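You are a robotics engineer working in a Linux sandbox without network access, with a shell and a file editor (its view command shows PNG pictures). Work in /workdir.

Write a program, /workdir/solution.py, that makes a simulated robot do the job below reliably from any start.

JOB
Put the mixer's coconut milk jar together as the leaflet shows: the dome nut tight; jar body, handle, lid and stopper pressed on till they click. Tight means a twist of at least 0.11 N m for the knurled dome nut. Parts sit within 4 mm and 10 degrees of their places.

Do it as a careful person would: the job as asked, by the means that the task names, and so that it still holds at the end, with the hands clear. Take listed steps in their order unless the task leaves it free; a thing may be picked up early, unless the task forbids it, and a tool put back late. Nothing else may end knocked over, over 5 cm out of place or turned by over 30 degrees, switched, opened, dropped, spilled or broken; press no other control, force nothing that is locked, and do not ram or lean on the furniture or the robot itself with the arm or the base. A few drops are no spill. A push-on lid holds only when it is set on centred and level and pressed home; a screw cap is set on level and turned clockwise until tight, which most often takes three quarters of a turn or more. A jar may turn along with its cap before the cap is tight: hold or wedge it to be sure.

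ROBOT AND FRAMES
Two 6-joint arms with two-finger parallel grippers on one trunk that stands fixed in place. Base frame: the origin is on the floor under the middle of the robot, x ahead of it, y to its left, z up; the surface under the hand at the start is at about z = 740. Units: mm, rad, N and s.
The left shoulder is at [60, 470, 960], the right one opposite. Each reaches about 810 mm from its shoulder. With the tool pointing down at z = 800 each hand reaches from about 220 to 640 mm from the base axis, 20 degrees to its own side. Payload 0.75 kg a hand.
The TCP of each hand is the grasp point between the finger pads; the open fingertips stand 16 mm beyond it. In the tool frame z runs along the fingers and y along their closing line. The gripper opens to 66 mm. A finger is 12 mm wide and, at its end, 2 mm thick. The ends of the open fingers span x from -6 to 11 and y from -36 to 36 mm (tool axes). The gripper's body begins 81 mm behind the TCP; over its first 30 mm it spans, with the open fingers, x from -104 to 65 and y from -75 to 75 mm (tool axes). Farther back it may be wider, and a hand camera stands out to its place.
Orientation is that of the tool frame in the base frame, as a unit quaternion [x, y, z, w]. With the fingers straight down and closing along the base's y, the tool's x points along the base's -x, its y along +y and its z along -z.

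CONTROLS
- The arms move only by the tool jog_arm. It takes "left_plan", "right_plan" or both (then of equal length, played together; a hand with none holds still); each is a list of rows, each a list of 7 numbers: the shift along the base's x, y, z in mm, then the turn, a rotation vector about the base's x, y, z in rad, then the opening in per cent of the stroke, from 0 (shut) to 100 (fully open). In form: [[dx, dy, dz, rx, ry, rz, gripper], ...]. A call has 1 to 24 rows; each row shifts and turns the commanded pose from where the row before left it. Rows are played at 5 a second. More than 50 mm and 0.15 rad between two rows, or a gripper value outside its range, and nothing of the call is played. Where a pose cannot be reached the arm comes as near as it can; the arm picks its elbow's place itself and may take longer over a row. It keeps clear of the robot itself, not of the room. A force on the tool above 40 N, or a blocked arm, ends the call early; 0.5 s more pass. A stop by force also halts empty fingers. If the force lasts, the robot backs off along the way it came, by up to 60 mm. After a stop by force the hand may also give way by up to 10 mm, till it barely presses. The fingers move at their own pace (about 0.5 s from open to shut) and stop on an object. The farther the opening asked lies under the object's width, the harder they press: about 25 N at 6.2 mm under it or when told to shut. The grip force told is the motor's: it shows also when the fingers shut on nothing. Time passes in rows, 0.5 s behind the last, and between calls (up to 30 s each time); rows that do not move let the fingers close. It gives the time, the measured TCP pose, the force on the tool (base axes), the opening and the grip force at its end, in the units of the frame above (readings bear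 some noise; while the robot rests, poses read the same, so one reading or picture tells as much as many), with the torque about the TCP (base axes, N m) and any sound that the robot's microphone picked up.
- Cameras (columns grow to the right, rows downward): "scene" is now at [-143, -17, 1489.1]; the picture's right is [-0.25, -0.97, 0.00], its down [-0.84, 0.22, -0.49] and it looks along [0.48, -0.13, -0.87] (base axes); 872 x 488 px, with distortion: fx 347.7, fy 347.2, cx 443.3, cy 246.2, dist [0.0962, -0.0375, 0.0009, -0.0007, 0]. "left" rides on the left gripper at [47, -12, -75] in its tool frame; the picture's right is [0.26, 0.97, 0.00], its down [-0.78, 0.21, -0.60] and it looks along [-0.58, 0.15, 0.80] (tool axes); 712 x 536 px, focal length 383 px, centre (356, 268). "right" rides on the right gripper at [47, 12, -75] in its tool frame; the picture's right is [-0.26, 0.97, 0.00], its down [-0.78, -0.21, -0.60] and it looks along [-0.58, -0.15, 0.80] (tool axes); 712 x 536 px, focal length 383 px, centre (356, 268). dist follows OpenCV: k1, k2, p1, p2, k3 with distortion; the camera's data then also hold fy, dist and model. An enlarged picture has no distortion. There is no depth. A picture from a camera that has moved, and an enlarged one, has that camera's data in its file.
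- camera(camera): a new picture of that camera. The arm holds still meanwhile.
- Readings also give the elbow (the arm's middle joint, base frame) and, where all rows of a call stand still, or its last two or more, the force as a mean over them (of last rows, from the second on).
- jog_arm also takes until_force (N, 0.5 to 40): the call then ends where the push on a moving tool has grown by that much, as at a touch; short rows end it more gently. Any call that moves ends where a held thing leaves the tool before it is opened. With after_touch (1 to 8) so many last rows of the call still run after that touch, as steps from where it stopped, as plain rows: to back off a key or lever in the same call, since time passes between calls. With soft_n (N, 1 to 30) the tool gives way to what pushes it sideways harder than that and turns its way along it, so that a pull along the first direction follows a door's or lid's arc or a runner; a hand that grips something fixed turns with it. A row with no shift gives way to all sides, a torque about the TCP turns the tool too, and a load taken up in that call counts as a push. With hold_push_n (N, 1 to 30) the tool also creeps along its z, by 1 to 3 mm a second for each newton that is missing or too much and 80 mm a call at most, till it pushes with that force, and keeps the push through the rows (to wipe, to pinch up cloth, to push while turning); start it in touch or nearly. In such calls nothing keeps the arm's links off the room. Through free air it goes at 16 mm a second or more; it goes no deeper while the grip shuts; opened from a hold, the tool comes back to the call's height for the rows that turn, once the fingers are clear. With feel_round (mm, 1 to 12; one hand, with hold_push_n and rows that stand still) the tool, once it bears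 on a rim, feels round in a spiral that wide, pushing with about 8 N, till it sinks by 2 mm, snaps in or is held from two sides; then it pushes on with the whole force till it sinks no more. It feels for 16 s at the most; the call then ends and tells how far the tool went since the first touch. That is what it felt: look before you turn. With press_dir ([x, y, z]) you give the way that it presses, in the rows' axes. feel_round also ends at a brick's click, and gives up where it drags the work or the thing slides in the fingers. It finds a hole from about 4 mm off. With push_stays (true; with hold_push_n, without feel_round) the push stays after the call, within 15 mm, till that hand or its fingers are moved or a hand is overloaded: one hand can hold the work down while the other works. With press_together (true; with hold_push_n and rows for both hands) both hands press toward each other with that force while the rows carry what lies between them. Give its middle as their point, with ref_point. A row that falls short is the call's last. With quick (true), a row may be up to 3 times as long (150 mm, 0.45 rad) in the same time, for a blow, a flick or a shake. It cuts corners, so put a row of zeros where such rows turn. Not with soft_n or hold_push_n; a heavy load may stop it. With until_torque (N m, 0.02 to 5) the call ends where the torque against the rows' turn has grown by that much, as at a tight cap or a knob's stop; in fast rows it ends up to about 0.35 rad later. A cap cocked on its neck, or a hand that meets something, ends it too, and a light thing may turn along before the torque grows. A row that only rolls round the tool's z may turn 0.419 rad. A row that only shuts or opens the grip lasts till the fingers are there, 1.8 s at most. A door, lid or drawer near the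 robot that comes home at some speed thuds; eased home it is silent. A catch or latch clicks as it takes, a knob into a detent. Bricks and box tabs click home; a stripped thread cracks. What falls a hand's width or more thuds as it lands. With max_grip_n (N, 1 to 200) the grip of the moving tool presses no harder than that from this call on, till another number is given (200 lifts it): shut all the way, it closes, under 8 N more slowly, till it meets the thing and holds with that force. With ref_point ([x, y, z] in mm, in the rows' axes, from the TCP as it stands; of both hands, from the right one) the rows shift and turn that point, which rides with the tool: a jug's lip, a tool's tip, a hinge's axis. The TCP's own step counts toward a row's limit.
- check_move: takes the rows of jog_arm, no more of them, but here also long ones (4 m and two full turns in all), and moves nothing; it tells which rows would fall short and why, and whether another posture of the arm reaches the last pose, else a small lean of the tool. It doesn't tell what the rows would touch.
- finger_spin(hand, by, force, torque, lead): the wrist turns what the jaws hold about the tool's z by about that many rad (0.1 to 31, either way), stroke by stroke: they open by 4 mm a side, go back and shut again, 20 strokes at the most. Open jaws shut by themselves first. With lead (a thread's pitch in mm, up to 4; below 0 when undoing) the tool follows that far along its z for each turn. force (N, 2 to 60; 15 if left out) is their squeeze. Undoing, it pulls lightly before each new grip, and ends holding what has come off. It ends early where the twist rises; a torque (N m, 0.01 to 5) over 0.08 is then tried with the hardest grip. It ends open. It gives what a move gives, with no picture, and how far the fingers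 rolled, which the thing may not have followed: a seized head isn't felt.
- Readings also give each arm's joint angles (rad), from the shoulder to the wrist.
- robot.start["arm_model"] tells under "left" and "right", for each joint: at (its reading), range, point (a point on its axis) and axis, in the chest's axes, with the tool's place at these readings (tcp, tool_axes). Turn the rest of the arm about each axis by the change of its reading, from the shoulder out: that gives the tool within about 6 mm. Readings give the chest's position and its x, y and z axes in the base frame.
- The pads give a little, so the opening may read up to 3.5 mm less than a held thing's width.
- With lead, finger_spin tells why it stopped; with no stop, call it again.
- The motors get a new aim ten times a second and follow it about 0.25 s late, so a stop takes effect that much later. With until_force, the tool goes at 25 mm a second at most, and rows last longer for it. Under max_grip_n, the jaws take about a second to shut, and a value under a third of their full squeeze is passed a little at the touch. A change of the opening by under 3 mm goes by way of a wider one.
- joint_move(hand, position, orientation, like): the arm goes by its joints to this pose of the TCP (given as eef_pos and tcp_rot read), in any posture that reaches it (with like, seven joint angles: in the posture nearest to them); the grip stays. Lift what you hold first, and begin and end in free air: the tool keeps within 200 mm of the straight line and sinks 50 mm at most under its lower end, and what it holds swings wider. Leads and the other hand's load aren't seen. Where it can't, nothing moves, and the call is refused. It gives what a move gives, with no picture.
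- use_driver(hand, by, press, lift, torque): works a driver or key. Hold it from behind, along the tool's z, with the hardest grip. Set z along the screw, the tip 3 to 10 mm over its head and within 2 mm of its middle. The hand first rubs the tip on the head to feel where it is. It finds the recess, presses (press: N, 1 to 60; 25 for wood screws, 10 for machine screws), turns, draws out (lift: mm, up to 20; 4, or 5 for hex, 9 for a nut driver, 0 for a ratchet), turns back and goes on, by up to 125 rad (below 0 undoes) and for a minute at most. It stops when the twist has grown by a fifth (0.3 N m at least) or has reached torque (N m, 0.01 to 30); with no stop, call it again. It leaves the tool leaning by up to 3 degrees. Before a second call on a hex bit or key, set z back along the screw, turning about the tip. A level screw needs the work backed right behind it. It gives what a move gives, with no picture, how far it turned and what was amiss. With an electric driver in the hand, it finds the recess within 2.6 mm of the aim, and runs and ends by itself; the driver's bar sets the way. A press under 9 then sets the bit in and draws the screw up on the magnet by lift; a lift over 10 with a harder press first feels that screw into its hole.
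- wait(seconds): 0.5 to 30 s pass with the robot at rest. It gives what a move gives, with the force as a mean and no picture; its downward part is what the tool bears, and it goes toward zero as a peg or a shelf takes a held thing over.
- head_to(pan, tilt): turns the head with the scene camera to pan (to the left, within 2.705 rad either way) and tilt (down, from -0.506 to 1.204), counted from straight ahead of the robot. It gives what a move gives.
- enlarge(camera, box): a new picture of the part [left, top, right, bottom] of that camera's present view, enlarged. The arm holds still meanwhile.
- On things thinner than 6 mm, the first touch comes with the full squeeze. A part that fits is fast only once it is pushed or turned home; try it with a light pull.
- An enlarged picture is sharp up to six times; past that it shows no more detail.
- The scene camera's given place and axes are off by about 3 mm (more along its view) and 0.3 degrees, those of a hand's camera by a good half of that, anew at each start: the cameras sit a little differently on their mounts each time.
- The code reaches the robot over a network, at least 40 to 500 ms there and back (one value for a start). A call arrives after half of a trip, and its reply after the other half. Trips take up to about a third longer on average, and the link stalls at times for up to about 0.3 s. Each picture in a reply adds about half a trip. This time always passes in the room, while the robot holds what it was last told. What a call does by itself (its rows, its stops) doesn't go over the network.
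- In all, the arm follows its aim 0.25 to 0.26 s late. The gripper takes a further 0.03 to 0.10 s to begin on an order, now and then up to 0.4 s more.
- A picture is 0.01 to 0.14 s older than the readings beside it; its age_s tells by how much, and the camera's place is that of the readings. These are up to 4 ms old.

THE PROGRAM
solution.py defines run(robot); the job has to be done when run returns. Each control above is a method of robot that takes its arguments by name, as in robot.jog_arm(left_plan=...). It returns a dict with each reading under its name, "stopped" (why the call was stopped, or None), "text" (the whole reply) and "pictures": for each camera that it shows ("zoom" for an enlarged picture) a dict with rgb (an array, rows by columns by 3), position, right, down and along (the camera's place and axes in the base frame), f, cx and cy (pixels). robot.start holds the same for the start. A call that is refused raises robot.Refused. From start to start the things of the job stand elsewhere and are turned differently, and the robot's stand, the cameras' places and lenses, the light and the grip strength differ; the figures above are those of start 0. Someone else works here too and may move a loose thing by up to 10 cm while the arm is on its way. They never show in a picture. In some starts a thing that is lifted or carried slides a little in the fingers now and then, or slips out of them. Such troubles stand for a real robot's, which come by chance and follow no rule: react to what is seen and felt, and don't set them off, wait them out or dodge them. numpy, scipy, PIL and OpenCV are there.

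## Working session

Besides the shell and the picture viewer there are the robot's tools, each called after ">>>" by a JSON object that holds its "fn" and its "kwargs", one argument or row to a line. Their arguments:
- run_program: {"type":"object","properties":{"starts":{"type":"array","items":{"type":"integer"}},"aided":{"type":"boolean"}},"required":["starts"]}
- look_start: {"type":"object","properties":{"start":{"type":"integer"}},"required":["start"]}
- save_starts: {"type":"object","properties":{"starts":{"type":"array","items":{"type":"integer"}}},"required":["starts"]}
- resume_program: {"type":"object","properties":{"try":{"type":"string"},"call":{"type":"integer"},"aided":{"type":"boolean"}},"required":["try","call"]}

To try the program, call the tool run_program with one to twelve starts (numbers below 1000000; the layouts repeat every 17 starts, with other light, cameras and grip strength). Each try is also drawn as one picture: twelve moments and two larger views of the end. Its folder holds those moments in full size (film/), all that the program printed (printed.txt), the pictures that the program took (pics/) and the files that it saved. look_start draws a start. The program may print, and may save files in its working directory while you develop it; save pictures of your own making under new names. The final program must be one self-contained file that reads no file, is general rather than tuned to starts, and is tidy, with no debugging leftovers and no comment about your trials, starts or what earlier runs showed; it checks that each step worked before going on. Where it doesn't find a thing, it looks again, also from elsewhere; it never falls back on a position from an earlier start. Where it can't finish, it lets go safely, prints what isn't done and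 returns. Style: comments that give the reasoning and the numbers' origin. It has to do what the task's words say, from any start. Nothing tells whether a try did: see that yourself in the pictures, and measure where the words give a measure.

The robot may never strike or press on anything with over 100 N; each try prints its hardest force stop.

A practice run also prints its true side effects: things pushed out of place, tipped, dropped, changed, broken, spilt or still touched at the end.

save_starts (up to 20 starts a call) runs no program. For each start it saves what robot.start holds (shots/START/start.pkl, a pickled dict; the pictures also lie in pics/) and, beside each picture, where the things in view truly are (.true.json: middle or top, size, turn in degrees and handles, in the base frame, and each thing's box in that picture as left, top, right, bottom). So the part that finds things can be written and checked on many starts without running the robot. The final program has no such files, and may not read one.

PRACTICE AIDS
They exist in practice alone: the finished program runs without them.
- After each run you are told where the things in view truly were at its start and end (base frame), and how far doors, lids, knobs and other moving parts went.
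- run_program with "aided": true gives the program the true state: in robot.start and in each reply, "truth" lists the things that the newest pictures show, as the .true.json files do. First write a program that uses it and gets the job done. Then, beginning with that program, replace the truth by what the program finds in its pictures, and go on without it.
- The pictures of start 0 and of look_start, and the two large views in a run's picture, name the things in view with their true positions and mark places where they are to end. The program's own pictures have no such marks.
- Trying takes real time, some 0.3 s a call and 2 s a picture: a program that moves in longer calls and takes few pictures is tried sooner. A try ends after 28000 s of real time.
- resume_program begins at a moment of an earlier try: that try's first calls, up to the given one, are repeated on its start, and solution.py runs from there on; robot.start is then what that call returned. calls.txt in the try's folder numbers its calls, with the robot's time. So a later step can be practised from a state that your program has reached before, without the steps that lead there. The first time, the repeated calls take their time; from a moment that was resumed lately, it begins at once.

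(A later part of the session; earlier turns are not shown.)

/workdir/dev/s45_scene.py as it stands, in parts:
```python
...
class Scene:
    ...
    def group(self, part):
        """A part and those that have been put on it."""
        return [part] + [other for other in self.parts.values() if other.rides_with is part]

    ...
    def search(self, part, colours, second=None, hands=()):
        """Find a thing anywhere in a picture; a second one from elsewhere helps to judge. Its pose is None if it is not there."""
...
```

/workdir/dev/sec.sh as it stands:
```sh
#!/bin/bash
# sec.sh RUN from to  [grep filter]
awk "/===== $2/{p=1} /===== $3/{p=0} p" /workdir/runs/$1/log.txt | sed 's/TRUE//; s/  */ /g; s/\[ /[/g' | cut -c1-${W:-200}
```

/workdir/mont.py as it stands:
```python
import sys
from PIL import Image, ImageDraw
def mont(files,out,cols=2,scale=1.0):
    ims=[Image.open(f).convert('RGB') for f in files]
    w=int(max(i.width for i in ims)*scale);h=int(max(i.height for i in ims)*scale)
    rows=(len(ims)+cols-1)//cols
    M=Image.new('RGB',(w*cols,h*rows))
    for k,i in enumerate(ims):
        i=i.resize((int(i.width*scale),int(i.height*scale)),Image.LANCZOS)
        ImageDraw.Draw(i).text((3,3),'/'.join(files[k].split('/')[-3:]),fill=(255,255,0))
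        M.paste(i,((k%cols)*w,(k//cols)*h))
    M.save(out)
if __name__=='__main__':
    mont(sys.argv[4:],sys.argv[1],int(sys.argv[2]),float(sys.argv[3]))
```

```bash
cd /workdir/runs/055_start89; rm -f /tmp/m.png; python3 /workdir/mont.py /tmp/m.png 2 1.0 look111.jpg look112.jpg look123.jpg look130.jpg; cat /workdir/dev/s40_vision.py
```

```text
# ---------------------------------------------------------------------------
# Vision: the models' edges are projected into a picture, matched with the
# colour steps found there, and the poses are solved for by least squares.
# ---------------------------------------------------------------------------
# Pictures are held as (weighted log brightness, log red/green, log blue/green):
# a colour step then looks the same in any light, and shadows count for little.
BRIGHTNESS_WEIGHT = 0.4
# One row for each material: its colour less the table's, and how far that varies.
COLOURS, COLOUR_SPREADS = np.array([
    [[0, 0, 0], [0.45, 0.05, 0.05]], [[0, 0.385, -0.225], [0.45, 0.05, 0.06]],
    [[-0.4, -0.12, 0.68], [0.6, 0.14, 0.25]], [[-0.5, 1.0, -0.11], [0.6, 0.25, 0.2]],
    [[0.35, 0.16, 0.12], [0.3, 0.06, 0.1]], [[-0.95, 0.22, 0.11], [0.3, 0.1, 0.1]],
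    [[-0.6, 0.5, -0.7], [0.5, 0.12, 0.22]], [[-0.65, 0.52, -0.27], [0.35, 0.1, 0.12]],
    [[-0.2, 0.24, 0.0], [0.5, 0.14, 0.16]], [[-1.0, 0.18, 0.12], [0.4, 0.1, 0.1]],
]).swapaxes(0, 1) * [BRIGHTNESS_WEIGHT, 1, 1]


def colour_features(rgb):
    log = np.log(rgb.astype(np.float32) + 10)
    return np.dstack([BRIGHTNESS_WEIGHT * log.mean(axis=2), log[..., 0] - log[..., 1], log[..., 2] - log[..., 1]])


class Thing:
    """Something with a pose: in the base frame, or in the frame of the camera it rides with."""

    def __init__(self, name, solids, at=None, rides_with=None):
        self.name, self.solids, self.pose, self.rides_with = name, solids, at, rides_with

    def world(self):
        if self.pose is None:
            raise Setback("the %s is out of sight" % self.name)
        return self.pose if self.rides_with is None else self.rides_with.world() @ self.pose

    def carriers(self):
        """The thing itself, what it rides with, and so on."""
        return [self] + ([] if self.rides_with is None else self.rides_with.carriers())

    def ride_with(self, carrier):
        self.pose = self.world() if carrier is None else inv(carrier.world()) @ self.world()
        self.rides_with = carrier


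class Picture:
    """A pinhole picture; camera is the Thing whose pose is the viewpoint."""

    def __init__(self, data, camera):
        self.camera, self.rgb = camera, data["rgb"]
        self.f, self.centre = data["f"], np.array([data["cx"], data["cy"]]) - 0.5
        self.size = np.array(self.rgb.shape[1::-1])
        self.features = colour_features(self.rgb)
        self.blurred = {}

    def project(self, in_camera):
        return self.f * in_camera[..., :2] / np.maximum(in_camera[..., 2:], 1) + self.centre

    def pixel_of(self, points):
        return self.project(apply(inv(self.camera.pose), points))

    def point_at(self, pixel, z):
        """Where the ray through a pixel meets the level z."""
        ray = self.camera.pose[:3, :3] @ np.r_[(np.asarray(pixel) - self.centre) / self.f, 1]
        return self.camera.pose[:3, 3] + ray * (z - self.camera.pose[2, 3]) / ray[2]

    def sample(self, pixels, blur):
        if blur not in self.blurred:
            self.blurred[blur] = cv2.GaussianBlur(self.features, (0, 0), blur)
        grid = pixels.astype(np.float32)
        return cv2.remap(self.blurred[blur], grid[..., 0], grid[..., 1], cv2.INTER_LINEAR,
                         borderMode=cv2.BORDER_REPLICATE)


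def camera_pose(data):
    U, _, Vt = np.linalg.svd(np.c_[data["right"], data["down"], data["along"]])
    return pose(data["position"], U @ Vt)


class Edges:
    """The edge points of some things that one picture should show, given all that may hide them."""

    def __init__(self, picture, things, scene, spacing=7.0):
        self.picture, self.things = picture, things
        to_camera = inv(picture.camera.pose)
        solids = [(thing, solid, T) for thing in dict.fromkeys(list(things) + list(scene))
                  for T in [to_camera @ thing.world()] for solid in thing.solids if self._in_view(solid, T)]
        parts = [(np.zeros((0, 3)),) * 4 + (np.zeros(0, int),) * 2]
        for index, (thing, solid, T) in enumerate(solids):
            if thing in things:
                step = spacing * max(norm(apply(T, solid.centre)), 60) / picture.f
                points, tangents, outward = solid.edges(inv(T)[:3, 3], step)
                outward = np.full_like(points, np.nan) if outward is None else outward @ T[:3, :3].T
                parts.append((points, apply(T, points), tangents @ T[:3, :3].T, outward,
                              np.full(len(points), index), np.full(len(points), things.index(thing))))
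        local, X, tangent, outward, index, owner = (np.concatenate(column) for column in zip(*parts))
        pixels = picture.project(X)
        keep = (X[:, 2] > 20) & np.all((pixels > 4) & (pixels < picture.size - 5), axis=1)
        local, X, tangent, outward, index, owner = (a[keep] for a in (local, X, tangent, outward, index, owner))
        across = unit(np.cross(tangent, X))
        visible, materials = self._sides(solids, X, across, outward, index)
        self.local, self.owner, self.materials = local[visible], owner[visible], materials[visible]
        self.round = np.array([isinstance(solid, Lathe) and not solid.at.any() for _, solid, _ in solids], bool)[index[visible]]
        self.normal = unit(picture.project(X + 0.01 * across) - picture.project(X))[visible]
        # Steel mirrors its surroundings, and a crease has one material on both
        # sides: there any step will do. Elsewhere it must be the right step.
        self.crease = self.materials[:, 0] == self.materials[:, 1]
        vivid = np.isin(self.materials, (BLUE, RED, FINGER)).any(axis=1)
        self.any_step = self.crease | ((self.materials == STEEL).any(axis=1) & ~vivid)
        self.expected = unit(COLOURS[self.materials[:, 1]] - COLOURS[self.materials[:, 0]])
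        self.weight = np.where(self.crease, 0.25, np.where(self.any_step, 0.6, 1.0))

    def _in_view(self, solid, T):
        c = apply(T, solid.centre)
        low, high = -self.picture.centre / self.picture.f, (self.picture.size - self.picture.centre) / self.picture.f
        return (np.all(c[:2] - low * c[2] > -solid.radius * np.hypot(1, low))
                and np.all(high * c[2] - c[:2] > -solid.radius * np.hypot(1, high)))

    @staticmethod
    def _sides(solids, X, across, outward, index):
        """Cast a ray just either side of each point: is it in sight, and between which materials?"""
        count, distance = len(X), np.tile(np.linalg.norm(X, axis=1), 2)
        offset = np.vstack([-across, across])
        rays = unit(np.vstack([X, X]) + 0.35 * offset)
        own, convex = np.tile(index, 2), np.tile(~np.isnan(outward[:, 0]), 2)
        inside = convex & (np.sum(offset * np.nan_to_num(np.vstack([outward, outward])), axis=1) <= 0)
        nearest, met = np.where(inside, distance, np.inf), np.where(inside, own, -1)
        for k, (_, solid, T) in enumerate(solids):
            c = apply(T, solid.centre)
            near = np.flatnonzero((c @ c - (rays @ c) ** 2 < solid.radius ** 2) & ~(convex & (own == k)))
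            if len(near):
                t = solid.hit(inv(T)[:3, 3], rays[near] @ T[:3, :3])
                closer = t < nearest[near]
                nearest[near[closer]], met[near[closer]] = t[closer], k
        ahead = (distance - nearest).reshape(2, count)
        mine = (met == own).reshape(2, count)
        visible = (np.all((ahead < 1.5) | (mine & (ahead < 12)), axis=0) & np.any(ahead < 1.5, axis=0)
                   & np.any(mine & (ahead > -12), axis=0))
        material = np.array([solid.material for _, solid, _ in solids] + [GREEN])
        return visible, material[met].reshape(2, count).T

    def in_camera(self):
        X = np.zeros_like(self.local)
        to_camera = inv(self.picture.camera.pose)
        for k, thing in enumerate(self.things):
            X[self.owner == k] = apply(to_camera @ thing.world(), self.local[self.owner == k])
        return X

    def strength(self, pixels, blur):
        """How well the colour step at pixels (one row for each edge point) fits that edge."""
        gap = 1.2 * blur * self.normal[:, None]
        step = self.picture.sample(pixels + gap, blur) - self.picture.sample(pixels - gap, blur)
        size = np.linalg.norm(step, axis=2)
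        agreeing = np.maximum(np.einsum("nmk,nk->nm", step, self.expected), 0)
        return np.where(self.any_step[:, None], 0.7 * size, agreeing)

    def search(self, reach, blur):
        """For each point the best step within reach pixels along its normal: its pixel and a weight."""
        pixels = self.picture.project(self.in_camera())
        stride = max(0.5, blur / 2)
        offsets = np.arange(-np.ceil(reach / stride) - 1, np.ceil(reach / stride) + 2) * stride
        strength = self.strength(pixels[:, None] + offsets[None, :, None] * self.normal[:, None], blur)
        middle = strength[:, 1:-1]
        peak = (middle >= strength[:, :-2]) & (middle > strength[:, 2:])
        merit = peak * np.sqrt(middle) * np.exp(-0.5 * (offsets[1:-1] / (0.8 * reach)) ** 2)
        rows, best = np.arange(len(pixels)), merit.argmax(axis=1) + 1
        a, b, c = (strength[rows, best + k] for k in (-1, 0, 1))
        offset = offsets[best] + stride * np.clip(0.5 * (a - c) / np.minimum(a - 2 * b + c, -1e-9), -1, 1)
        # Steps under 0.03 are grain; from 0.12 on they are plain edges.
        found = np.clip((b - 0.03) / 0.09, 0, 1) * (merit.max(axis=1) > 0)
        return pixels + offset[:, None] * self.normal, found


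def fit(pictures, things, scene, priors, reaches=(12, 7, 4, 2.5)):
    """Adjust the poses named in priors till the things' edges match the pictures.

    priors maps a Thing (a camera, too) to (its expected pose, the covariance of
    a step from there). reaches are the search widths in pixels, round by round.
    Returns the share of each thing's edge points that found their edge and
    their number, and the covariance left in each adjusted pose.
    """
    free = list(priors)
    slot = {thing: slice(6 * k, 6 * k + 6) for k, thing in enumerate(free)}
    stiffness = {thing: np.linalg.inv(priors[thing][1]) for thing in free}
    H = np.eye(6 * len(free))
    for number, reach in enumerate(reaches):
        if number == 0 or reaches[number - 1] > 5:
            edge_sets = [e for e in (Edges(p, things, scene) for p in pictures) if len(e.local)]
        matches = [e.search(reach, float(np.clip(np.round(reach / 5), 1, 4))) for e in edge_sets]
        for scale in (reach / 2, reach / 3, reach / 4):
            H, g = np.zeros_like(H), np.zeros(len(H))
            for thing in free:
                H[slot[thing], slot[thing]] = stiffness[thing]
                g[slot[thing]] = stiffness[thing] @ step_between(thing.pose, priors[thing][0])
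            for edges, (target, found) in zip(edge_sets, matches):
                J, miss = _edge_equations(edges, target, slot, len(H))
                # Neighbouring points err alike, so each counts as if 3 px uncertain.
                weight = edges.weight * found / (1 + (miss / scale) ** 2) ** 2 / max(3.0, reach / 2) ** 2
                H += J.T @ (J * weight[:, None])
                g += J.T @ (weight * miss)
            step = np.linalg.solve(H, g)
            for thing in free:
                thing.pose = moved(thing.pose, step[slot[thing]])
    covariance = np.linalg.inv(H)
    return agreement(edge_sets, things), {thing: covariance[slot[thing], slot[thing]] for thing in free}


def _edge_equations(edges, target, slot, size):
    """Each point's miss along its normal, and how the free poses' steps would move it."""
    picture, camera = edges.picture, edges.picture.camera
    X = edges.in_camera()
    miss = np.sum((target - picture.project(X)) * edges.normal, axis=1)
    slope = picture.f / X[:, 2:] * np.c_[edges.normal, -np.sum(edges.normal * X[:, :2], axis=1) / X[:, 2]]
    slope, X = slope @ camera.pose[:3, :3].T, apply(camera.pose, X)
    J = np.zeros((len(X), size))

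    def add(rows, thing, sign):
        if thing in slot:
            axes = np.eye(3) if thing.rides_with is None else thing.rides_with.world()[:3, :3]
            turning = np.cross(X[rows] - thing.world()[:3, 3], slope[rows])
            J[rows, slot[thing]] += sign * np.c_[slope[rows] @ axes, turning @ axes]

    for k, thing in enumerate(edges.things):
        rows, T = edges.owner == k, thing.world()
        # A round solid's edges tell nothing about its turn.
        around = unit(np.cross(T[:3, 2], X[rows] - T[:3, 3])) * edges.round[rows, None]
        slope[rows] -= around * np.sum(around * slope[rows], axis=1, keepdims=True)
        for carrier in thing.carriers():
            add(rows, carrier, 1)
        add(rows, camera, -1)
    return J, miss


def agreement(edge_sets, things, slack=0.0):
    """For each thing: the weighted share of its edge points within 2.5 pixels, or slack mm, of a fitting edge, and their count."""
    good, total = np.zeros(len(things)), np.zeros(len(things))
    for edges in (e for e in edge_sets if len(e.local)):
        X = edges.in_camera()
        within = max(2.5, slack * edges.picture.f / np.median(X[:, 2]))
        target, found = edges.search(within + 0.5, 1.0)
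        miss = np.linalg.norm(target - edges.picture.project(X), axis=1)
        good += np.bincount(edges.owner, edges.weight * found * (miss < within), len(things))
        total += np.bincount(edges.owner, edges.weight, len(things))
    return {thing: (good[k] / max(total[k], 1e-9), total[k]) for k, thing in enumerate(things)}


def overall(shares):
    """One share for several things; very few edge points prove little."""
    good, count = np.sum([(share * count, count) for share, count in shares.values()], axis=0)
    return good / (count + 3)


def best_shift(picture, things, scene, reach):
    """The shift in the picture, up to reach pixels, that lays the things' edges best on it, and its merit."""
    edges = Edges(picture, things, scene, spacing=10.0)
    if len(edges.local) < 8:
        return np.zeros(2), 0.0
    pixels, shift = picture.project(edges.in_camera()), np.zeros(2)
    stride = max(reach / 14, 2.0)
    for count, stride in ((int(reach / stride), stride), (3, stride / 3)):
        line = np.arange(-count, count + 1) * stride
        shifts = shift + np.stack(np.meshgrid(line, line), axis=-1).reshape(-1, 2)
        strength = edges.strength(pixels[:, None] + shifts, float(np.clip(np.round(stride * 0.7), 1, 6)))
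        merit = edges.weight @ (strength / (strength + 0.12)) / edges.weight.sum()
        shift = shifts[merit.argmax()]
    return shift, float(merit.max())
```

View /tmp/m.png

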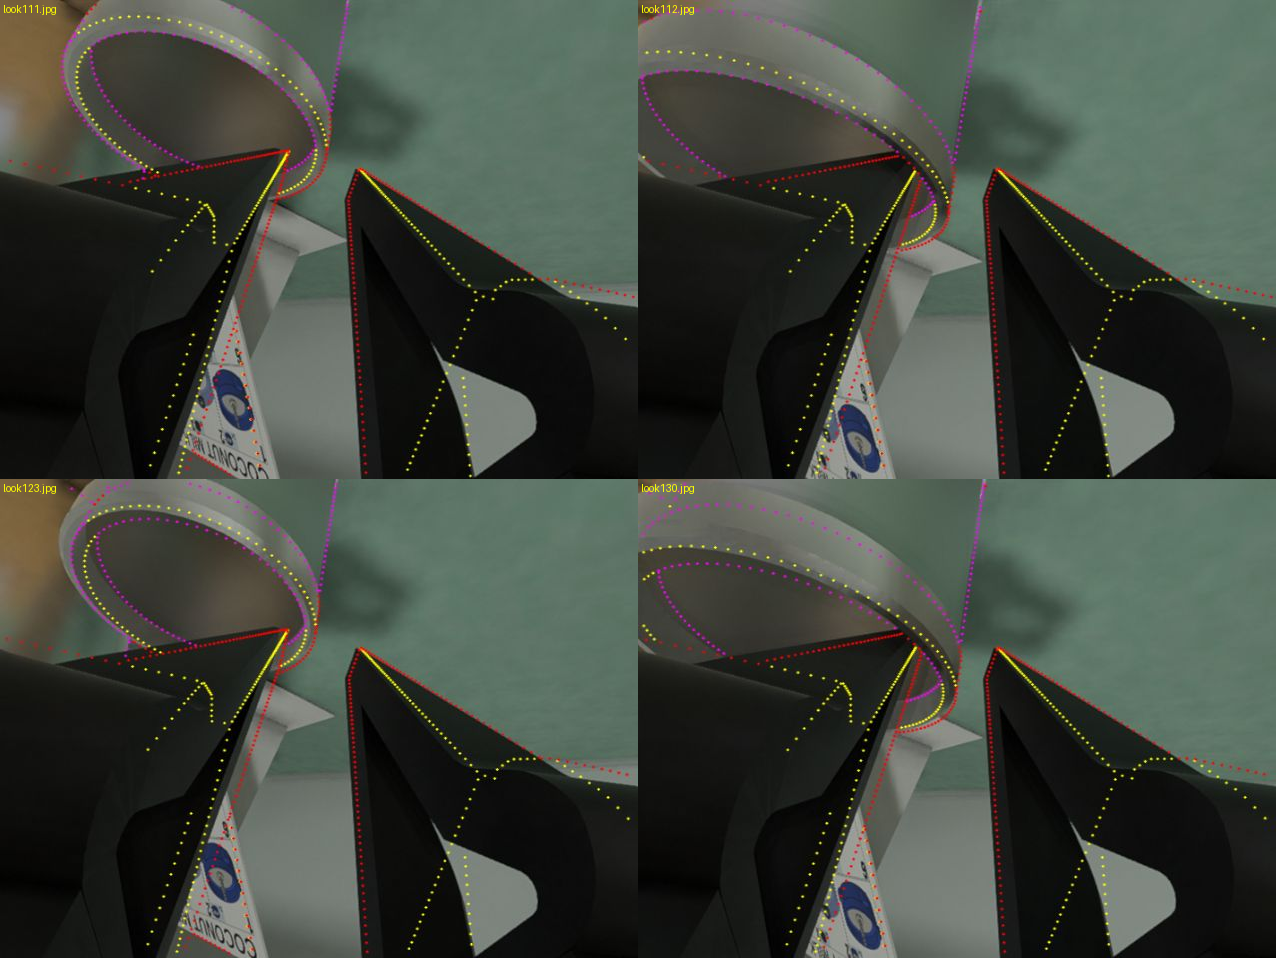

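```bash
cd /workdir; python3 - <<'E'
import glob,re
for f in sorted(glob.glob('runs/0[45][0-9]_*/log.txt')):
    if f<'runs/046': continue
    L=open(f).read().split('\n')
    for i,l in enumerate(L):
        if l.startswith('SETBACK') and "'take', 'expect'" in l:
            j=i-1; sh=[]
            while j>0 and not L[j].startswith((' PLAN',' TOOK','=====')):
                m=re.search(r'\| '+re.escape(l.split('the ')[1][:4])+r'\S* ?\S* ?(\d\.\d\d/\d+)',L[j])
                if L[j].startswith('  L'): sh.append(m.group(1) if m else '?')
                j-=1
            print(f[5:16],l.split('the ')[1][:14],sh[::-1])
E
cat dev/s42_parts.py | sed -n 1,108p
```

```text
046_start37 gasket is not  ['0.86/401', '0.00/178']
046_start39 sleeve is not  ['0.92/450', '0.16/162']
049_start48 foot is not wh ['0.61/625', '0.04/311']
049_start50 lid is not whe ['0.93/485', '0.02/217']
049_start59 foot is not wh ['0.63/560', '0.02/311']
050_start64 sleeve is not  ['0.85/568', '0.03/239']
050_start66 sleeve is not  ['0.71/624', '0.21/231']
050_start66 sleeve is not  ['0.75/462', '0.06/155']
050_start67 gasket is not  ['0.92/425', '0.07/183']
054_start72 spacer is not  ['0.14/212']
054_start72 spacer is not  ['0.16/203']
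054_start72 spacer is not  ['0.18/209']
054_start72 spacer is not  ['0.22/211']
054_start72 spacer is not  ['0.17/205']
054_start73 stopper is not ['0.26/299', '0.34/88', '0.23/120']
054_start74 foot is not wh ['0.60/654', '0.01/314']
054_start75 nut is not whe ['0.00/245']
054_start77 gasket is not  ['0.81/406', '0.01/200']
055_start89 sleeve is not  ['0.63/495', '0.54/136', '0.24/124']
055_start89 sleeve is not  ['0.63/489', '0.41/130', '0.23/119']
055_start89 sleeve is not  ['0.63/491', '0.25/131', '0.12/137']
055_start89 sleeve is not  ['0.64/514', '0.36/136', '0.09/132']
055_start91 handle is not  ['0.89/305', '0.18/100']
# ---------------------------------------------------------------------------
# The parts, each in its own frame: z up as it sits in the jar, origin in the
# middle of its underside. All sizes were measured in the cameras' pictures.
# ---------------------------------------------------------------------------
def beater(arms):
    """A hub with a square hole, and wire loops that point at the hole's sides."""
    hub = ring(STEEL, 3.8, 9.25, 0, 8)
    hub.crease[[0, 3]] = False
    loop = [(8.2, -3.1)] + [(24.1 + 4.2 * np.cos(a), 4.2 * np.sin(a)) for a in np.linspace(-90, 90, 5) * DEG] + [(8.2, 3.1)]
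    wires = []
    for k in range(arms):
        corners = np.c_[loop, np.full(len(loop), 4.0)] @ rot(EZ * 2 * np.pi * k / arms).T
        wires += [wire(STEEL, a, b, 1.5) for a, b in zip(corners, corners[1:])]
    return [hub] + wires


def peg(at, radius):
    return Lathe(BROWN, [(0, 12), (8.3, 12), (8.3, 19), (radius, 19), (radius, 27), (0, 27)], at)


PEGS = {"bush": (-75, -100), "spacer": (-75, -35), "four-armed beater": (55, -100), "two-armed beater": (55, -20)}
BOARD_TOP, PEG_SHOULDER = 12.0, 19.0
SHAPES = {
    "foot": [Lathe(BLUE, [(0, 0), (51.8, 0), (54.7, 30), (54.7, 46), (48.7, 46), (47.2, 44.5), (47.2, 30), (0, 30)]),
             ring(STEEL, 0, 37, 30, 30.8), ring(STEEL, 0, 10.6, 30.8, 33.5),
             box(STEEL, (-3.4, 3.4), (-3.4, 3.4), (33.5, 66.3)),
             Lathe(STEEL, [(0, 66.3), (2.9, 66.3), (2.9, 77), (1.9, 78), (0, 78)])]
    + [box(BLUE, (48, 66), (-7.7, 7.7), (12.6, 29.3), 2, k * np.pi / 2) for k in range(4)],
    "bush": [Lathe(BLACK, [(6.3, 0), (12, 0), (12.5, 0.5), (12.5, 8.5), (12, 9), (6.3, 9), (5.8, 8.5), (5.8, 0.5)])],
    "four-armed beater": beater(4),
    "spacer": [ring(BRASS, 5.4, 9.35, 0, 8)],
    "two-armed beater": beater(2),
    "nut": [Lathe(STEEL, [(0, 12), (3.9, 12), (3.9, 0), (11.8, 0), (11.8, 1.5), (12.4, 1.5), (12.4, 13.7), (12.1, 13.7),
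                          (11, 18), (6, 19.4), (0, 20)])],
    "gasket": [ring(RED, 39.2, 46.2, 0, 8)],
    "sleeve": [ring(WHITE, 34, 37.2, 88.4, 98), ring(STEEL, 35.5, 36.5, 9.6, 88.4), ring(WHITE, 34, 37.2, 0, 9.6)],
    "body": [Lathe(STEEL, [(43.4, 0), (45.8, 0), (59.3, 103.8), (58.3, 105), (57, 105)]),
             box(BLUE, (56, 65), (-10.7, 10.7), (66.1, 85.7), 0.5), box(BLUE, (75.8, 79.3), (-10.7, 10.7), (66.1, 85.7), 0.5),
             box(BLUE, (60, 79.3), (-10.7, -7.3), (66.1, 85.7), 0.5), box(BLUE, (60, 79.3), (7.3, 10.7), (66.1, 85.7), 0.5)],
    "handle": [box(BLUE, (35.7, 51.2), (-10.6, 10.6), (7, 86), 4.4), box(WHITE, (34, 52), (-10.7, 10.7), (0, 7.7), 2),
               box(BLUE, (0, 45), (-9.8, 9.8), (72.4, 86), 3.6), box(BLUE, (1, 11), (-7.1, 7.1), (54.5, 73.6), 0.5)],
    "lid": [Lathe(WHITE, [(13.3, 0), (55, 0), (55, 8.7), (61, 8.7), (61, 11.8), (18.8, 12.8), (13.3, 12.8)]),
            ring(BLUE, 13.3, 18.8, 12.8, 30)],
    "stopper": [Lathe(WHITE, [(0, 0), (11, 0), (13, 2.5), (13, 10.4), (19, 10.4), (19, 14), (17, 16.2), (9.8, 16.2),
                              (9.8, 30.5), (8.3, 32), (0, 32)])],
    "small board": [box(WOOD, (-120, 120), (-150, 150), (0, BOARD_TOP), 2.7)]
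    + [peg(at, 2.8 if "beater" in name else 4) for name, at in PEGS.items()],
    "large board": [box(WOOD, (-135, 135), (-150, 150), (0, BOARD_TOP), 2.7),
                    box(BROWN, (44.6, 70.6), (-97.9, -72.9), (BOARD_TOP, 96), 0.5)],
    "leaflet": [Hull(WHITE, [(x, y + d, z) for x in (-210, 210) for y, z in ((0, 0), (122, 265)) for d in (0, 1)])],
}
FURNITURE = ("large board", "small board", "leaflet")
# The turn about z after which a part looks the same; the others are round.
PERIODS = {"foot": np.pi / 2, "four-armed beater": np.pi / 2, "two-armed beater": np.pi,
           "body": 2 * np.pi, "handle": 2 * np.pi, **dict.fromkeys(FURNITURE, 2 * np.pi)}
# Besides upright, a part can rest on these faces of its hull: the direction in it that then points up.
RESTS = {"bush": [EX], "spacer": [EX], "nut": [EX, -EZ], "sleeve": [EX], "body": [(0, 1, 0.13), -EZ],
         "lid": [-EZ, (0.4, 0, -0.92)], "stopper": [(0.86, 0, -0.51), (0.79, 0, 0.61), -EZ],
         "handle": [EY, -EY, (0.86, 0, 0.51), -EX, -EZ]}
# Those of its rests on which a part is steady enough to be set down for a new grip.
SET_DOWN = {"nut": [EZ, EX], "stopper": [EZ, (0.79, 0, 0.61), (0.86, 0, -0.51)], "handle": [EY, -EY, (0.86, 0, 0.51)],
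            "sleeve": [EZ, EX], "body": [EZ, (0, 1, 0.13), (0, -1, 0.13)]}


def finger(side):
    """One finger in the tool frame, shut: a wedge-shaped blade and the boss it hangs from."""
    blade = [(x, y, 16.7) for x in (8.6, -1.7) for y in (0, 0.5)]
    blade += [(-28.6, 7.3, -60), (22, 4.7, -45), (-20, 28, -60), (20.5, 28.7, -45)]
    boss = [(19.3 + 11.7 * np.cos(a), y, -55 + 11.7 * np.sin(a)) for a in np.arange(0, 121, 30) * DEG for y in (7, 25)]
    boss += [(x, y, -75) for x in (31, -5) for y in (9, 25)]
    return [Hull(FINGER, np.array(corners) * [1, side, 1]) for corners in (blade, boss)]


FINGERS = {side: finger(side) for side in (1, -1)}
# The rail, motor, bracket, camera and wrist in the tool frame, measured in the head camera's pictures.
HAND_BOXES = (((-20, 22), (-75, 75), (-104, -81)), ((-44, 20), (-22, 22), (-137, -104)), ((-118, -44), (-27, 27), (-146, -104)),
              ((22, 65), (-26, 26), (-98, -72)), ((-36, 36), (-36, 36), (-228, -137)))


class Part(Thing):
    """A thing on the table, with a cloud of surface points and the covariance of its pose."""

    def __init__(self, name):
        super().__init__(name, SHAPES[name])
        surfaces = [solid.surface(8 if solid.radius > 100 else 3) for solid in self.solids]
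        self.points, self.normals = (np.vstack(column) for column in zip(*surfaces))
        self.materials = np.concatenate([np.full(len(p), s.material) for s, (p, _) in zip(self.solids, surfaces)])
        self.middle = (self.points.min(axis=0) + self.points.max(axis=0)) / 2
        self.radius = float(np.linalg.norm(self.points - self.middle, axis=1).max())
        self.period = PERIODS.get(name, 0)
        self.ups = [EZ] + [unit(up) for up in RESTS.get(name, [])]
        # refuted are places where it seemed to be from afar, but was not.
        self.spread, self.refuted = None, []
        # For each time that its peg came up with it, it is gripped a millimetre higher.
        self.clinging = 0.0
        # With fewer of its edges agreeing than this it is not there. The nut's knurl mirrors the ground.
        self.least_share = 0.2 if name == "nut" else 0.35

    def centre(self):
        return apply(self.world(), self.middle)

    def cloud(self):
        return apply(self.world(), self.points)

    def is_refuted(self):
        return any(norm(self.centre() - spot) < 10 for spot in self.refuted)
```

```bash
cd /workdir; cat dev/s45_scene.py
```

```text
# ---------------------------------------------------------------------------
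# The scene: what lies where. A thing is searched for in two stages: its
# surface is laid over the picture's colours at many poses, and the best few of
# those are fitted to the edges, which decide.
# ---------------------------------------------------------------------------
class Colours:
    """For each material and pixel of a picture: how much the pixel speaks for (+1) or against (-1) it."""

    def __init__(self, picture, wide=None):
        """wide is the whole view of the same camera, where picture is a close-up."""
        self.picture, self.shrink = picture, max(1, round(picture.f / 700))
        features = cv2.resize(picture.features, None, fx=1 / self.shrink, fy=1 / self.shrink, interpolation=cv2.INTER_AREA)
        # The table's green sets the white balance; nothing else is short of both red and blue.
        samples = cv2.GaussianBlur((wide or picture).features, (0, 0), 1.5)[::3, ::3].reshape(-1, 3)
        samples = samples[(samples[:, 1] < -0.07) & (samples[:, 2] < 0.02) & (samples[:, 1] + samples[:, 2] < -0.22)]
        features = cv2.GaussianBlur(features, (0, 0), 0.8) - (np.median(samples, axis=0) if len(samples) > 100 else [1.9, -0.2, -0.13])
        self.like = np.array([np.exp(-0.5 * np.sum(((features - c) / s) ** 2, axis=2), dtype=np.float32)
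                              for c, s in zip(COLOURS, COLOUR_SPREADS)])
        green = cv2.morphologyEx((self.like[GREEN] > 0.3).astype(np.uint8), cv2.MORPH_OPEN, np.ones((7, 7)))
        self.table = np.full_like(green, wide is not None)
        if green.any():
            cv2.fillConvexPoly(self.table, cv2.convexHull(cv2.findNonZero(green)), 1)
        self.board, self.explained = np.zeros_like(green), np.zeros_like(green)

    def pixels(self, points):
        """Row and column of each point, and whether it falls in the picture."""
        pixels = np.round((self.picture.pixel_of(points) + 0.5) / self.shrink - 0.5).astype(np.int32)
        kept = np.clip(pixels, 0, np.array(self.table.shape[::-1]) - 1)
        return kept[..., 1], kept[..., 0], np.all(kept == pixels, axis=-1)

    def explain(self, thing):
        """A thing has been found: its pixels are no evidence for another."""
        for solid in thing.solids:
            points = apply(thing.world(), solid.surface(4 if solid.radius < 100 else 8)[0])
            points = points[apply(inv(self.picture.camera.pose), points)[:, 2] > 30]
            pixels = (self.picture.pixel_of(points) / self.shrink).astype(np.int32)
            if thing.name in ("gasket", "foot"):
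                # Something may lie inside these.
                cv2.polylines(self.explained, list(pixels[:, None].repeat(2, axis=1)), False, 1, 3)
            elif len(pixels):
                cv2.fillConvexPoly(self.board if solid.material == WOOD else self.explained, cv2.convexHull(pixels), 1)

    def weigh(self):
        ground = np.where(self.board > 0, self.like[WOOD], self.like[GREEN])
        gains = (self.like - ground - 0.03) / (self.like + ground + 0.03)
        # Steel may mirror the ground, and other things lie on the boards.
        gains[STEEL] = np.maximum(gains[STEEL], np.where(ground < 0.05, 0.3, -0.15) - self.like[[BLUE, RED]].sum(axis=0))
        gains[WOOD] = np.maximum(gains[WOOD], 0.3 - 3 * ground).clip(-1)
        self.gains = np.where((self.explained > 0) | (self.table == 0), -0.05, gains).astype(np.float32)
        self.clutter = (self.like[[GREEN, WOOD]].max(axis=0) < 0.05) & (self.explained == 0)


# Large and plain things come first: what they explain cannot mislead the search for the others.
SEARCH_ORDER = ("leaflet", "large board", "small board", "foot", "lid", "gasket", "sleeve", "body", "handle", *PEGS, "stopper", "nut")
# The front and the top of the robot's own deck, as check_move tells them, and 25 mm for the error of the arms' readings.
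DECK_X, DECK_Z = 168.0 + 25, 862.0 + 25


class Scene:
    def __init__(self):
        self.parts = {name: Part(name) for name in SHAPES}
        self.boards = [self.parts["large board"], self.parts["small board"]]
        # The x of the table's near edge, and the y of its right and left ends. A wall may stand just beyond the right one.
        self.edge, self.ends = None, (-np.inf, np.inf)

    def __getitem__(self, name):
        return self.parts[name]

    def known(self):
        return [part for part in self.parts.values() if all(carrier.pose is not None for carrier in part.carriers())]

    def group(self, part):
        """A part and those that have been put on it."""
        return [part] + [other for other in self.parts.values() if other.rides_with is part]

    def ground(self, points, margin=0.0):
        """The height of the table, of the deck or of a board (grown by margin) under each point."""
        level = np.where(points[..., 0] < DECK_X, DECK_Z, TABLE_Z)
        for board in self.boards:
            if board.pose is not None:
                local = np.abs(apply(inv(board.pose), points)[..., :2])
                level[np.all(local < board.points[:, :2].max(axis=0) + margin, axis=-1)] = TABLE_Z + BOARD_TOP
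        return level

    def rest(self, part, eye):
        """One view tells a thing's distance poorly: slide it along the line of sight till it touches the ground."""
        sight = unit(part.centre() - eye)
        slides = np.arange(-40, 40, 0.25)
        cloud = part.cloud()
        low = cloud[cloud[:, 2] < cloud[:, 2].min() + BOARD_TOP + 1]
        slid = low[::len(low) // 300 + 1] + slides[:, None, None] * sight
        gap = (slid[..., 2] - self.ground(slid, -2)).min(axis=1)
        part.pose = shifted(part.pose, sight * slides[np.argmax(gap < 0.1) if gap.min() < 0.1 else -1])

    def proposals(self, part, colours, up):
        """The poses, best first, at which a thing resting this way up covers pixels of its own colours."""
        picture, eye, gains = colours.picture, colours.picture.camera.pose[:3, 3], colours.gains
        group = self.group(part)
        frames = [np.eye(4)] + [rider.pose for rider in group[1:]]
        points = np.vstack([apply(T, p.points) for T, p in zip(frames, group)])
        normals = np.vstack([p.normals @ T[:3, :3].T for T, p in zip(frames, group)])
        materials = np.concatenate([p.materials for p in group])
        areas = np.linalg.norm(normals, axis=1)
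        picks = np.random.default_rng(0).choice(len(points), 360, p=areas / areas.sum())
        stride = float(np.clip(part.radius / 9, 3, 16))
        spots = np.stack(np.meshgrid(np.arange(180, 900, stride), np.arange(-840, 560, stride), TABLE_Z), axis=-1).reshape(-1, 3)
        spots[:, 2] = TABLE_Z if part.name in FURNITURE else self.ground(spots)
        # Only spots near some pixels of the thing's main colour are worth trying.
        signs = cv2.morphologyEx((gains[np.bincount(materials, areas).argmax()] > 0.4).astype(np.uint8), cv2.MORPH_OPEN, np.ones((3, 3)))
        off_sign = np.minimum(cv2.distanceTransform(1 - signs, cv2.DIST_L2, 3), 1e4) * colours.shrink / picture.f
        R = turn_between(up, EZ)
        spots[:, 2] += R[2] @ part.middle - (points @ R[2]).min()
        rows, columns, inside = colours.pixels(spots)
        spots = spots[(inside | (part.name == "leaflet")) & (
            off_sign[rows, columns] * np.linalg.norm(spots - eye, axis=1) < part.radius * (0.9 if part.name == "gasket" else 0.4))]
        period, found = max(p.period for p in group) if abs(up[2]) == 1 else 2 * np.pi, []
        # A thing must also end where it should: there is ground all round it, or in front of the leaflet.
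        sideways, circle = unit(np.cross(spots - eye, EZ)), turns(EZ, np.arange(24) * 15 * DEG)[:, :, 0]
        halo = 1.2 * part.radius * (circle[:, :1] * sideways[:, None] + circle[:, 1:2] * unit(np.cross(spots - eye, sideways))[:, None])
        apron = np.array([(x, y, 0) for x in np.linspace(-200, 200, 12) for y in (-12, -30)]) - part.middle
        yaws = np.arange(0, max(period, 1e-3) * (len(spots) > 0), (6 if part.name in FURNITURE else 15) * DEG)
        # The leaflet leans away from its reader.
        for yaw in yaws[np.sin(yaws) < 0] if part.name == "leaflet" else yaws:
            R = rot(EZ * yaw) @ turn_between(up, EZ)
            facing = unit(eye - spots) @ (unit(normals[picks]) @ R.T).T
            seen = np.flatnonzero(facing.max(axis=0) > 0.1)
            weights = np.maximum(facing[:, seen[:160]], 0) * len(seen) / len(seen[:160]) / len(picks)
            rows, columns, inside = colours.pixels(spots[:, None] + (points[picks[seen[:160]]] - part.middle) @ R.T)
            merits = np.sum(weights * inside * gains[materials[picks[seen[:160]]], rows, columns], axis=1)
            if part not in self.boards:
                rows, columns, _ = colours.pixels(spots[:, None] + (apron @ R.T if part.name == "leaflet" else halo))
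                merits *= (1 - 0.9 * colours.clutter[rows, columns].mean(axis=1)) ** 2
            for _ in range(4):
                best = merits.argmax()
                found.append((merits[best], pose(spots[best] - R @ part.middle, R)))
                merits[np.linalg.norm(spots - spots[best], axis=1) < 0.5 * part.radius] = -1
        chosen = []
        for merit, T in sorted(found, key=lambda pair: -pair[0]):
            if merit > 0 and len(chosen) < 6 and not any(self._alike(part, T, other) for _, other in chosen):
                chosen.append((merit, T))
        return chosen

    @staticmethod
    def _alike(part, A, B):
        turn = norm(step_between(A, B)[3:]) if part.period else angle_between(A[:3, 2], B[:3, 2])
        return norm(apply(A, part.middle) - apply(B, part.middle)) < 0.5 * part.radius and turn < 35 * DEG

    @staticmethod
    def turned(part, candidates, Rs):
        """The candidates, each turned about the part's middle in all these ways."""
        return [(merit, pose(apply(T, part.middle)) @ pose(R=R @ T[:3, :3]) @ pose(-part.middle)) for merit, T in candidates for R in Rs]

    def refine(self, part, picture, others, within, resting=True):
        """Fit a thing that is within so many mm of its pose; tells the share of its edges that agree."""
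        eye, group = picture.camera.pose[:3, 3], self.group(part)
        scale, reach = picture.f / norm(part.centre() - eye), min(within / 1.5, 14)
        level = part.name in FURNITURE or not resting
        shift, _ = best_shift(picture, group, others, within * scale)
        part.pose = shifted(part.pose, picture.point_at(picture.pixel_of(part.centre()) + shift, part.centre()[2]) - part.centre())
        for widths in ((0.7 * reach, 0.5 * reach), (0.4 * reach, 0.25 * reach, 2 / scale)):
            sight = unit(part.centre() - eye)
            prior = spread((reach, reach, 0.01 if level else reach), (0.01, 0.01, 10) if level else (7, 7, 20))
            if not level:
                prior[:3, :3] -= (reach ** 2 - 2.0 ** 2) * np.outer(sight, sight)
            shares, _ = fit([picture], group, others, {part: (part.pose, prior)}, np.maximum(np.array(widths) * scale, 2.5))
            if not level:
                self.rest(part, eye)
        return overall(shares)

    def find_turn(self, part, pictures, hands, proof=-np.inf):
        """Lugs and socket are small beside the round rest: try all turns, judged by their edges alone.

        Tells whether it turned the part, which it does only for a merit of more than proof edge points.
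        """
        start, results = part.pose, []
        marked = [member for member in self.group(part) if member.period]
        marks, rounds = ([Thing(member.name, [solid for solid in member.solids if isinstance(solid, kind)], np.eye(4), member)
                          for member in marked] for kind in (Hull, Lathe))
        hiding = rounds + list(hands) + [other for other in self.known() if other not in marked]
        period = max(member.period for member in marked)
        for yaw in np.arange(0, period, 3 * DEG):
            part.pose = start @ pose(R=rot(EZ * yaw))
            shares = agreement([Edges(picture, marks, hiding, 4.0) for picture in pictures], marks, 2.0)
            merit = sum((share - 0.4) * count for share, count in shares.values())
            # The present turn gets a lead of three edge points.
            results.append((merit if yaw else max(merit + 3, proof), -abs(wrap(yaw, period)), yaw))
        part.pose = start @ pose(R=rot(EZ * wrap(max(results)[2], period)))
        return max(results)[2] != 0

    def search(self, part, colours, second=None, hands=()):
        """Find a thing anywhere in a picture; a second one from elsewhere helps to judge. Its pose is None if it is not there."""
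        colours.weigh()
        picture, believed, part.pose = colours.picture, part.pose, None
        others, (upright, *lying) = self.known() + list(hands), [self.proposals(part, colours, up) for up in part.ups]
        candidates = upright + [candidate for found in lying for candidate in found[:3]]
        top = max([merit for merit, _ in candidates], default=1)
        candidates = upright[:1] + [(merit, T) for merit, T in candidates[len(upright[:1]):] if merit > 0.4 * top]
        # The colours hardly tell which way round a board lies, or a steel part on its side.
        if part in self.boards:
            candidates += self.turned(part, upright[:2], [rot(EZ * np.pi)])
        if part.name == "leaflet":
            candidates += self.turned(part, upright[:1], turns(EZ, np.array([-12, -6, 6, 12]) * DEG))
        if part.name in ("sleeve", "body") or part.name == "nut" and second is not None:
            candidates += self.turned(part, lying[0][:1], turns(EZ, np.arange(1, 8 if part.name == "sleeve" else 16) * 22.5 * DEG))
        # With its foot half on a board, a tall thing leans by up to 15 degrees.
        if part.name in ("sleeve", "body"):
            standing = upright[:1] + ([] if believed is None else [(top, pose(believed[:3, 3], rot(EZ * yaw_of(believed))))])
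            candidates += self.turned(part, standing, [rot(heading(way * DEG) * 12 * DEG) for way in range(0, 360, 72)])
        camera, results = (second or picture).camera, []
        eye = camera.pose
        for merit, part.pose in candidates + [(top, believed)] * (believed is not None):
            if part.pose is not believed or second is None:
                # The body's wall mirrors the ground, which leads its colour proposals astray.
                share = self.refine(part, picture, others, max(part.radius * (0.5 if part.name == "body" else 0.25), 6))
            if second is not None:
                # The two cameras may disagree by some millimetres on where they are.
                priors = {part: (part.pose, spread(5, 7)), second.camera: (eye, spread(2, 0.01))}
                share = overall(fit([picture, second], self.group(part), others, priors, (30, 20, 14, 9, 6, 4, 3))[0])
            if not part.is_refuted():
                # From afar, some parts look much the same upside down; upright is likelier.
                hunch = 0.3 * merit / top + 0.15 * (part.pose[2, 2] > 0.8)
                # On level ground a thing is not likely to lie more than 6 degrees off any of its rests.
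                slant = np.abs(np.arccos(np.clip(part.pose[2, 2], -1, 1)) - np.arccos(np.array(part.ups)[:, 2])).min() / DEG
                doubt = np.clip(0.01 * (slant - 6), 0, 0.06) * (np.ptp(self.ground(part.cloud(), 3)) == 0)
                results.append((share - doubt + hunch * (1 if second is None else 0.1), share, part.pose, camera.pose))
            camera.pose = eye
        _, share, T, eye = max(results, key=lambda result: result[0], default=(0, 0, None, None))
        part.pose = None
        # From close by, even the nut shows over a quarter of its edges.
        if share > max(part.least_share, 0.26 * (second is not None)):
            part.pose, camera.pose = T, eye
            self.settle(part, picture.camera.pose[:3, 3], 7 if second is None else 2.5)
            if part.name in ("foot", "body"):
                self.find_turn(part, [picture] + [second] * (second is not None), hands)

    def settle(self, part, eye, doubt=7.0):
        """Set how sure a pose is: to doubt degrees, and as many mm in depth. A thing that lies nearly flat on level ground lies quite flat."""
        part.spread, sight = spread(3, doubt), unit(part.centre() - eye)
        part.spread[:3, :3] += doubt ** 2 * np.outer(sight, sight)
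        up = max(part.ups, key=lambda direction: part.pose[2, :3] @ direction)
        cloud = part.cloud()
        low = cloud[cloud[:, 2] < cloud[:, 2].min() + 9]
        ground = np.r_[self.ground(low, 6), self.ground(low, -6)]
        if part.name in FURNITURE:
            part.spread = spread((3, 3, 0.1), (0.05, 0.05, 2))
        elif np.abs(up).max() == 1 and part.pose[2, :3] @ up > np.cos(6 * DEG) and np.ptp(ground) == 0 and low[:, 2].min() < ground[0] + 12:
            R = turn_between(part.pose[:3, :3] @ up, EZ) @ part.pose[:3, :3]
            part.pose = pose(part.centre() - R @ part.middle, R)
            part.pose[2, 3] += (TABLE_Z + PEG_SHOULDER if self.is_pegged(part) else ground[0]) - part.cloud()[:, 2].min()
            part.spread = spread((3, 3, 0.2), (0.2, 0.2, 6))
        else:
            # Near a board's edge only this is sure: it does not lie under the ground.
            part.pose = shifted(part.pose, EZ * np.clip(np.max(self.ground(cloud, -6) - cloud[:, 2]), 0, 4))

    def is_pegged(self, part):
        board = self["small board"]
        return (part.name in PEGS and part.pose is not None and board.pose is not None and part.pose[2, 2] > 0.95
                and np.all(np.abs(apply(inv(board.pose), part.pose[:3, 3]) - [*PEGS[part.name], PEG_SHOULDER]) < (7, 7, 10)))

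    def on_peg(self, part, picture):
        """Is one of the small parts on its peg? Its pose is set accordingly."""
        board = self["small board"]
        if board.pose is not None:
            part.pose = board.pose @ pose([*PEGS[part.name], PEG_SHOULDER])
            part.spread = spread((2, 2, 0.2), (0.5, 0.5, 6))
            if not part.is_refuted() and self.refine(part, picture, self.known(), 3.0, resting=False) > part.least_share:
                return True
        part.pose = None
        return False

    def survey(self, picture):
        """Check all loose things against a picture of the table, and search for those that are not where they were."""
        colours, line = Colours(picture), np.array([(x, 0, TABLE_Z) for x in range(230, 400, 2)])
        # The table's front face is green, too, and makes it seem 12 mm nearer.
        self.edge = line[colours.table[colours.pixels(line)[:2]].argmax(), 0] + 12
        line = np.array([(480, y, TABLE_Z) for y in range(-900, 600, 4)])
        rows, columns, inside = colours.pixels(line)
        along = line[inside & (colours.table[rows, columns] > 0), 1]
        self.ends = along.min(initial=-400), along.max(initial=200)
        loose = [self[name] for name in SEARCH_ORDER if self[name].rides_with is None]
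        for part in loose:
            if part.pose is not None:
                if self.refine(part, picture, self.known(), 10.0, resting=False) > part.least_share + 0.1:
                    for member in self.group(part):
                        colours.explain(member)
                else:
                    part.pose = None
        for part in (part for part in loose if part.pose is None):
            if part.name not in PEGS or not self.on_peg(part, picture):
                self.search(part, colours)
            for member in self.group(part) if part.pose is not None else []:
                colours.explain(member)
```

```bash
cd /workdir; for d in runs/05[045]_*; do awk -v d=${d#runs/} '/=====/{s=$2} /press 24/{printf "%s %s: %s\n", d, s, substr($0,1,150)}' $d/log.txt; done | sed 's/  */ /g; s/TRUE//' | head -30; echo; for d in runs/05[45]_*; do awk '/=====/{s=$2} /  press /{if($2==1)printf "%s:%s ", substr(s,1,3), last; last=$2}' $d/log.txt; done
```

```text
055_start89 body: press 24 [-4.7 -9.1 26.2] [333.4 -82.3 872.8] w 5.4  r foot [388, -110, 781] y-51.0 t3 | r body [379, -114, 833] y-141.0 t3

bod:4 lid:12 sto:1 bod:4 lid:12 han:4 lid:12 bod:4 han:4 lid:12 sto:4 han: lid:12 sto:4 bod:4 han:4 sto:4 bod:4 han:4 lid:16 bod:4 han:4 sto:4 bod:4 han:4 lid:16 bod:4 han:4 lid:12 han:4 lid:12 sto:4 bod:4 han:4 lid:12 sto:4 bod:4 han:4 lid:12 sto:4 bod:4 han:4 lid:12 bod:4 han:4 lid:12 sto:4 bod:24 bod:4 han:1 lid:16 sto:1 bod:4 han:4 lid:16 sto:4 han:4 lid:16 
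```

```bash
cd /workdir; W=230 dev/sec.sh 055_start82 stopper END | grep -v '^ L[0-9]' | head -60
```

```text
===== stopper #738 t1018
[cp stop call 738]
 INSPECT L168 #743 6s stopper [418. -436. 768.] y-0 t0 -> [418. -436. 768.] y-0 t0 topper [414, -435, 768] y-95.0 t0
 PLAN stopper 11.4s cost 7.1 (r 17 0>0 [392. -128.])
 TOOK w18.1 q [0.11 0.33 2.04 -0.03 0.78 -0.01] inhand [-0.2 0.2 0.3 -0.4 -0.3 0. ] [421. -434. 792.] y95 t1 topper [417, -434, 793] y-95.0 t1
 INJECT drop near [447. -61. 932.] y142 t0
 #760 heard: thud [array([5. , 5.5, 3.1])]
 after topper [534, -152, 756] y-56.0 t119
SETBACK #762 injected drop of stopper @ ['fit_part', 'put_on', 'fetch']
RECOVER #762
SURVEY L173 #769 foot [392. -128. 779.] y9 t0; stoppe [560. -121. 756.] y0 t0; small [391. -415. 753.] y-90 t0; large [370. 84. 788.] y-90 t0; leafle [690. -242. 873.] y-85 t0
===== stopper #769 t1063
 INSPECT L175 #774 9s stopper [559. -120. 756.] y0 t0 -> NONE topper [552, -123, 756] y31.0 t119
SETBACK #774 the stopper is not where it was @ ['fit_part', 'put_on', 'fetch', 'inspect']
RECOVER #774
SURVEY L176 #781 foot [392. -128. 779.] y9 t0; stoppe [761. -38. 756.] y31 t121; small [392. -415. 753.] y-90 t0; large [371. 84. 788.] y-89 t0; leafle [690. -242. 873.] y-85 t0
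===== stopper #781 t1080
SETBACK #781 no free hand can get there @ ['fit_part', 'put_on', 'fetch', 'inspect', 'view', 'viewpoint', 'best_posture']
RECOVER #781
SURVEY L177 #787 foot [392. -128. 779.] y9 t0; stoppe [759. -37. 759.] y-59 t53; small [392. -415. 753.] y-90 t0; large [371. 84. 788.] y-89 t0; leafle [690. -242. 873.] y-85 t0
===== stopper #787 t1080
SETBACK #787 no free hand can get there @ ['fit_part', 'put_on', 'fetch', 'inspect', 'view', 'viewpoint', 'best_posture']
RECOVER #787
SURVEY L178 #793 foot [392. -128. 779.] y9 t0; stoppe [761. -39. 759.] y-57 t52; small [392. -415. 753.] y-90 t0; large [371. 84. 788.] y-89 t0; leafle [691. -241. 873.] y-85 t0
===== stopper #793 t1080
SETBACK #793 no free hand can get there @ ['fit_part', 'put_on', 'fetch', 'inspect', 'view', 'viewpoint', 'best_posture']
RECOVER #793
SURVEY L179 #799 foot [392. -128. 779.] y9 t0; stoppe [761. -39. 759.] y-57 t52; small [392. -415. 753.] y-90 t0; large [371. 84. 788.] y-89 t0; leafle [691. -241. 873.] y-85 t0
===== stopper #799 t1080
SETBACK #799 no free hand can get there @ ['fit_part', 'put_on', 'fetch', 'inspect', 'view', 'viewpoint', 'best_posture']
RECOVER #799
SURVEY L180 #805 foot [392. -128. 779.] y9 t0; stoppe [760. -39. 759.] y-57 t52; small [392. -415. 753.] y-90 t0; large [371. 84. 788.] y-89 t0; leafle [691. -241. 873.] y-85 t0
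===== stopper #805 t1080
SETBACK #805 no free hand can get there @ ['fit_part', 'put_on', 'fetch', 'inspect', 'view', 'viewpoint', 'best_posture']
RECOVER #805
SURVEY L181 #811 foot [392. -128. 779.] y9 t0; stoppe [760. -39. 759.] y-56 t52; small [392. -415. 753.] y-90 t0; large [371. 84. 788.] y-89 t0; leafle [691. -241. 873.] y-85 t0
===== stopper #811 t1080
SETBACK #811 no free hand can get there @ ['fit_part', 'put_on', 'fetch', 'inspect', 'view', 'viewpoint', 'best_posture']
RECOVER #811
SURVEY L182 #817 foot [392. -128. 779.] y9 t0; stoppe [760. -39. 759.] y-55 t52; small [392. -415. 753.] y-90 t0; large [370. 84. 788.] y-89 t0; leafle [691. -241. 873.] y-85 t0
===== stopper #817 t1080
SETBACK #817 no free hand can get there @ ['fit_part', 'put_on', 'fetch', 'inspect', 'view', 'viewpoint', 'best_posture']
END t1080 calls 817 cpu 425 mem 357 catches [1, 1, 1]
```

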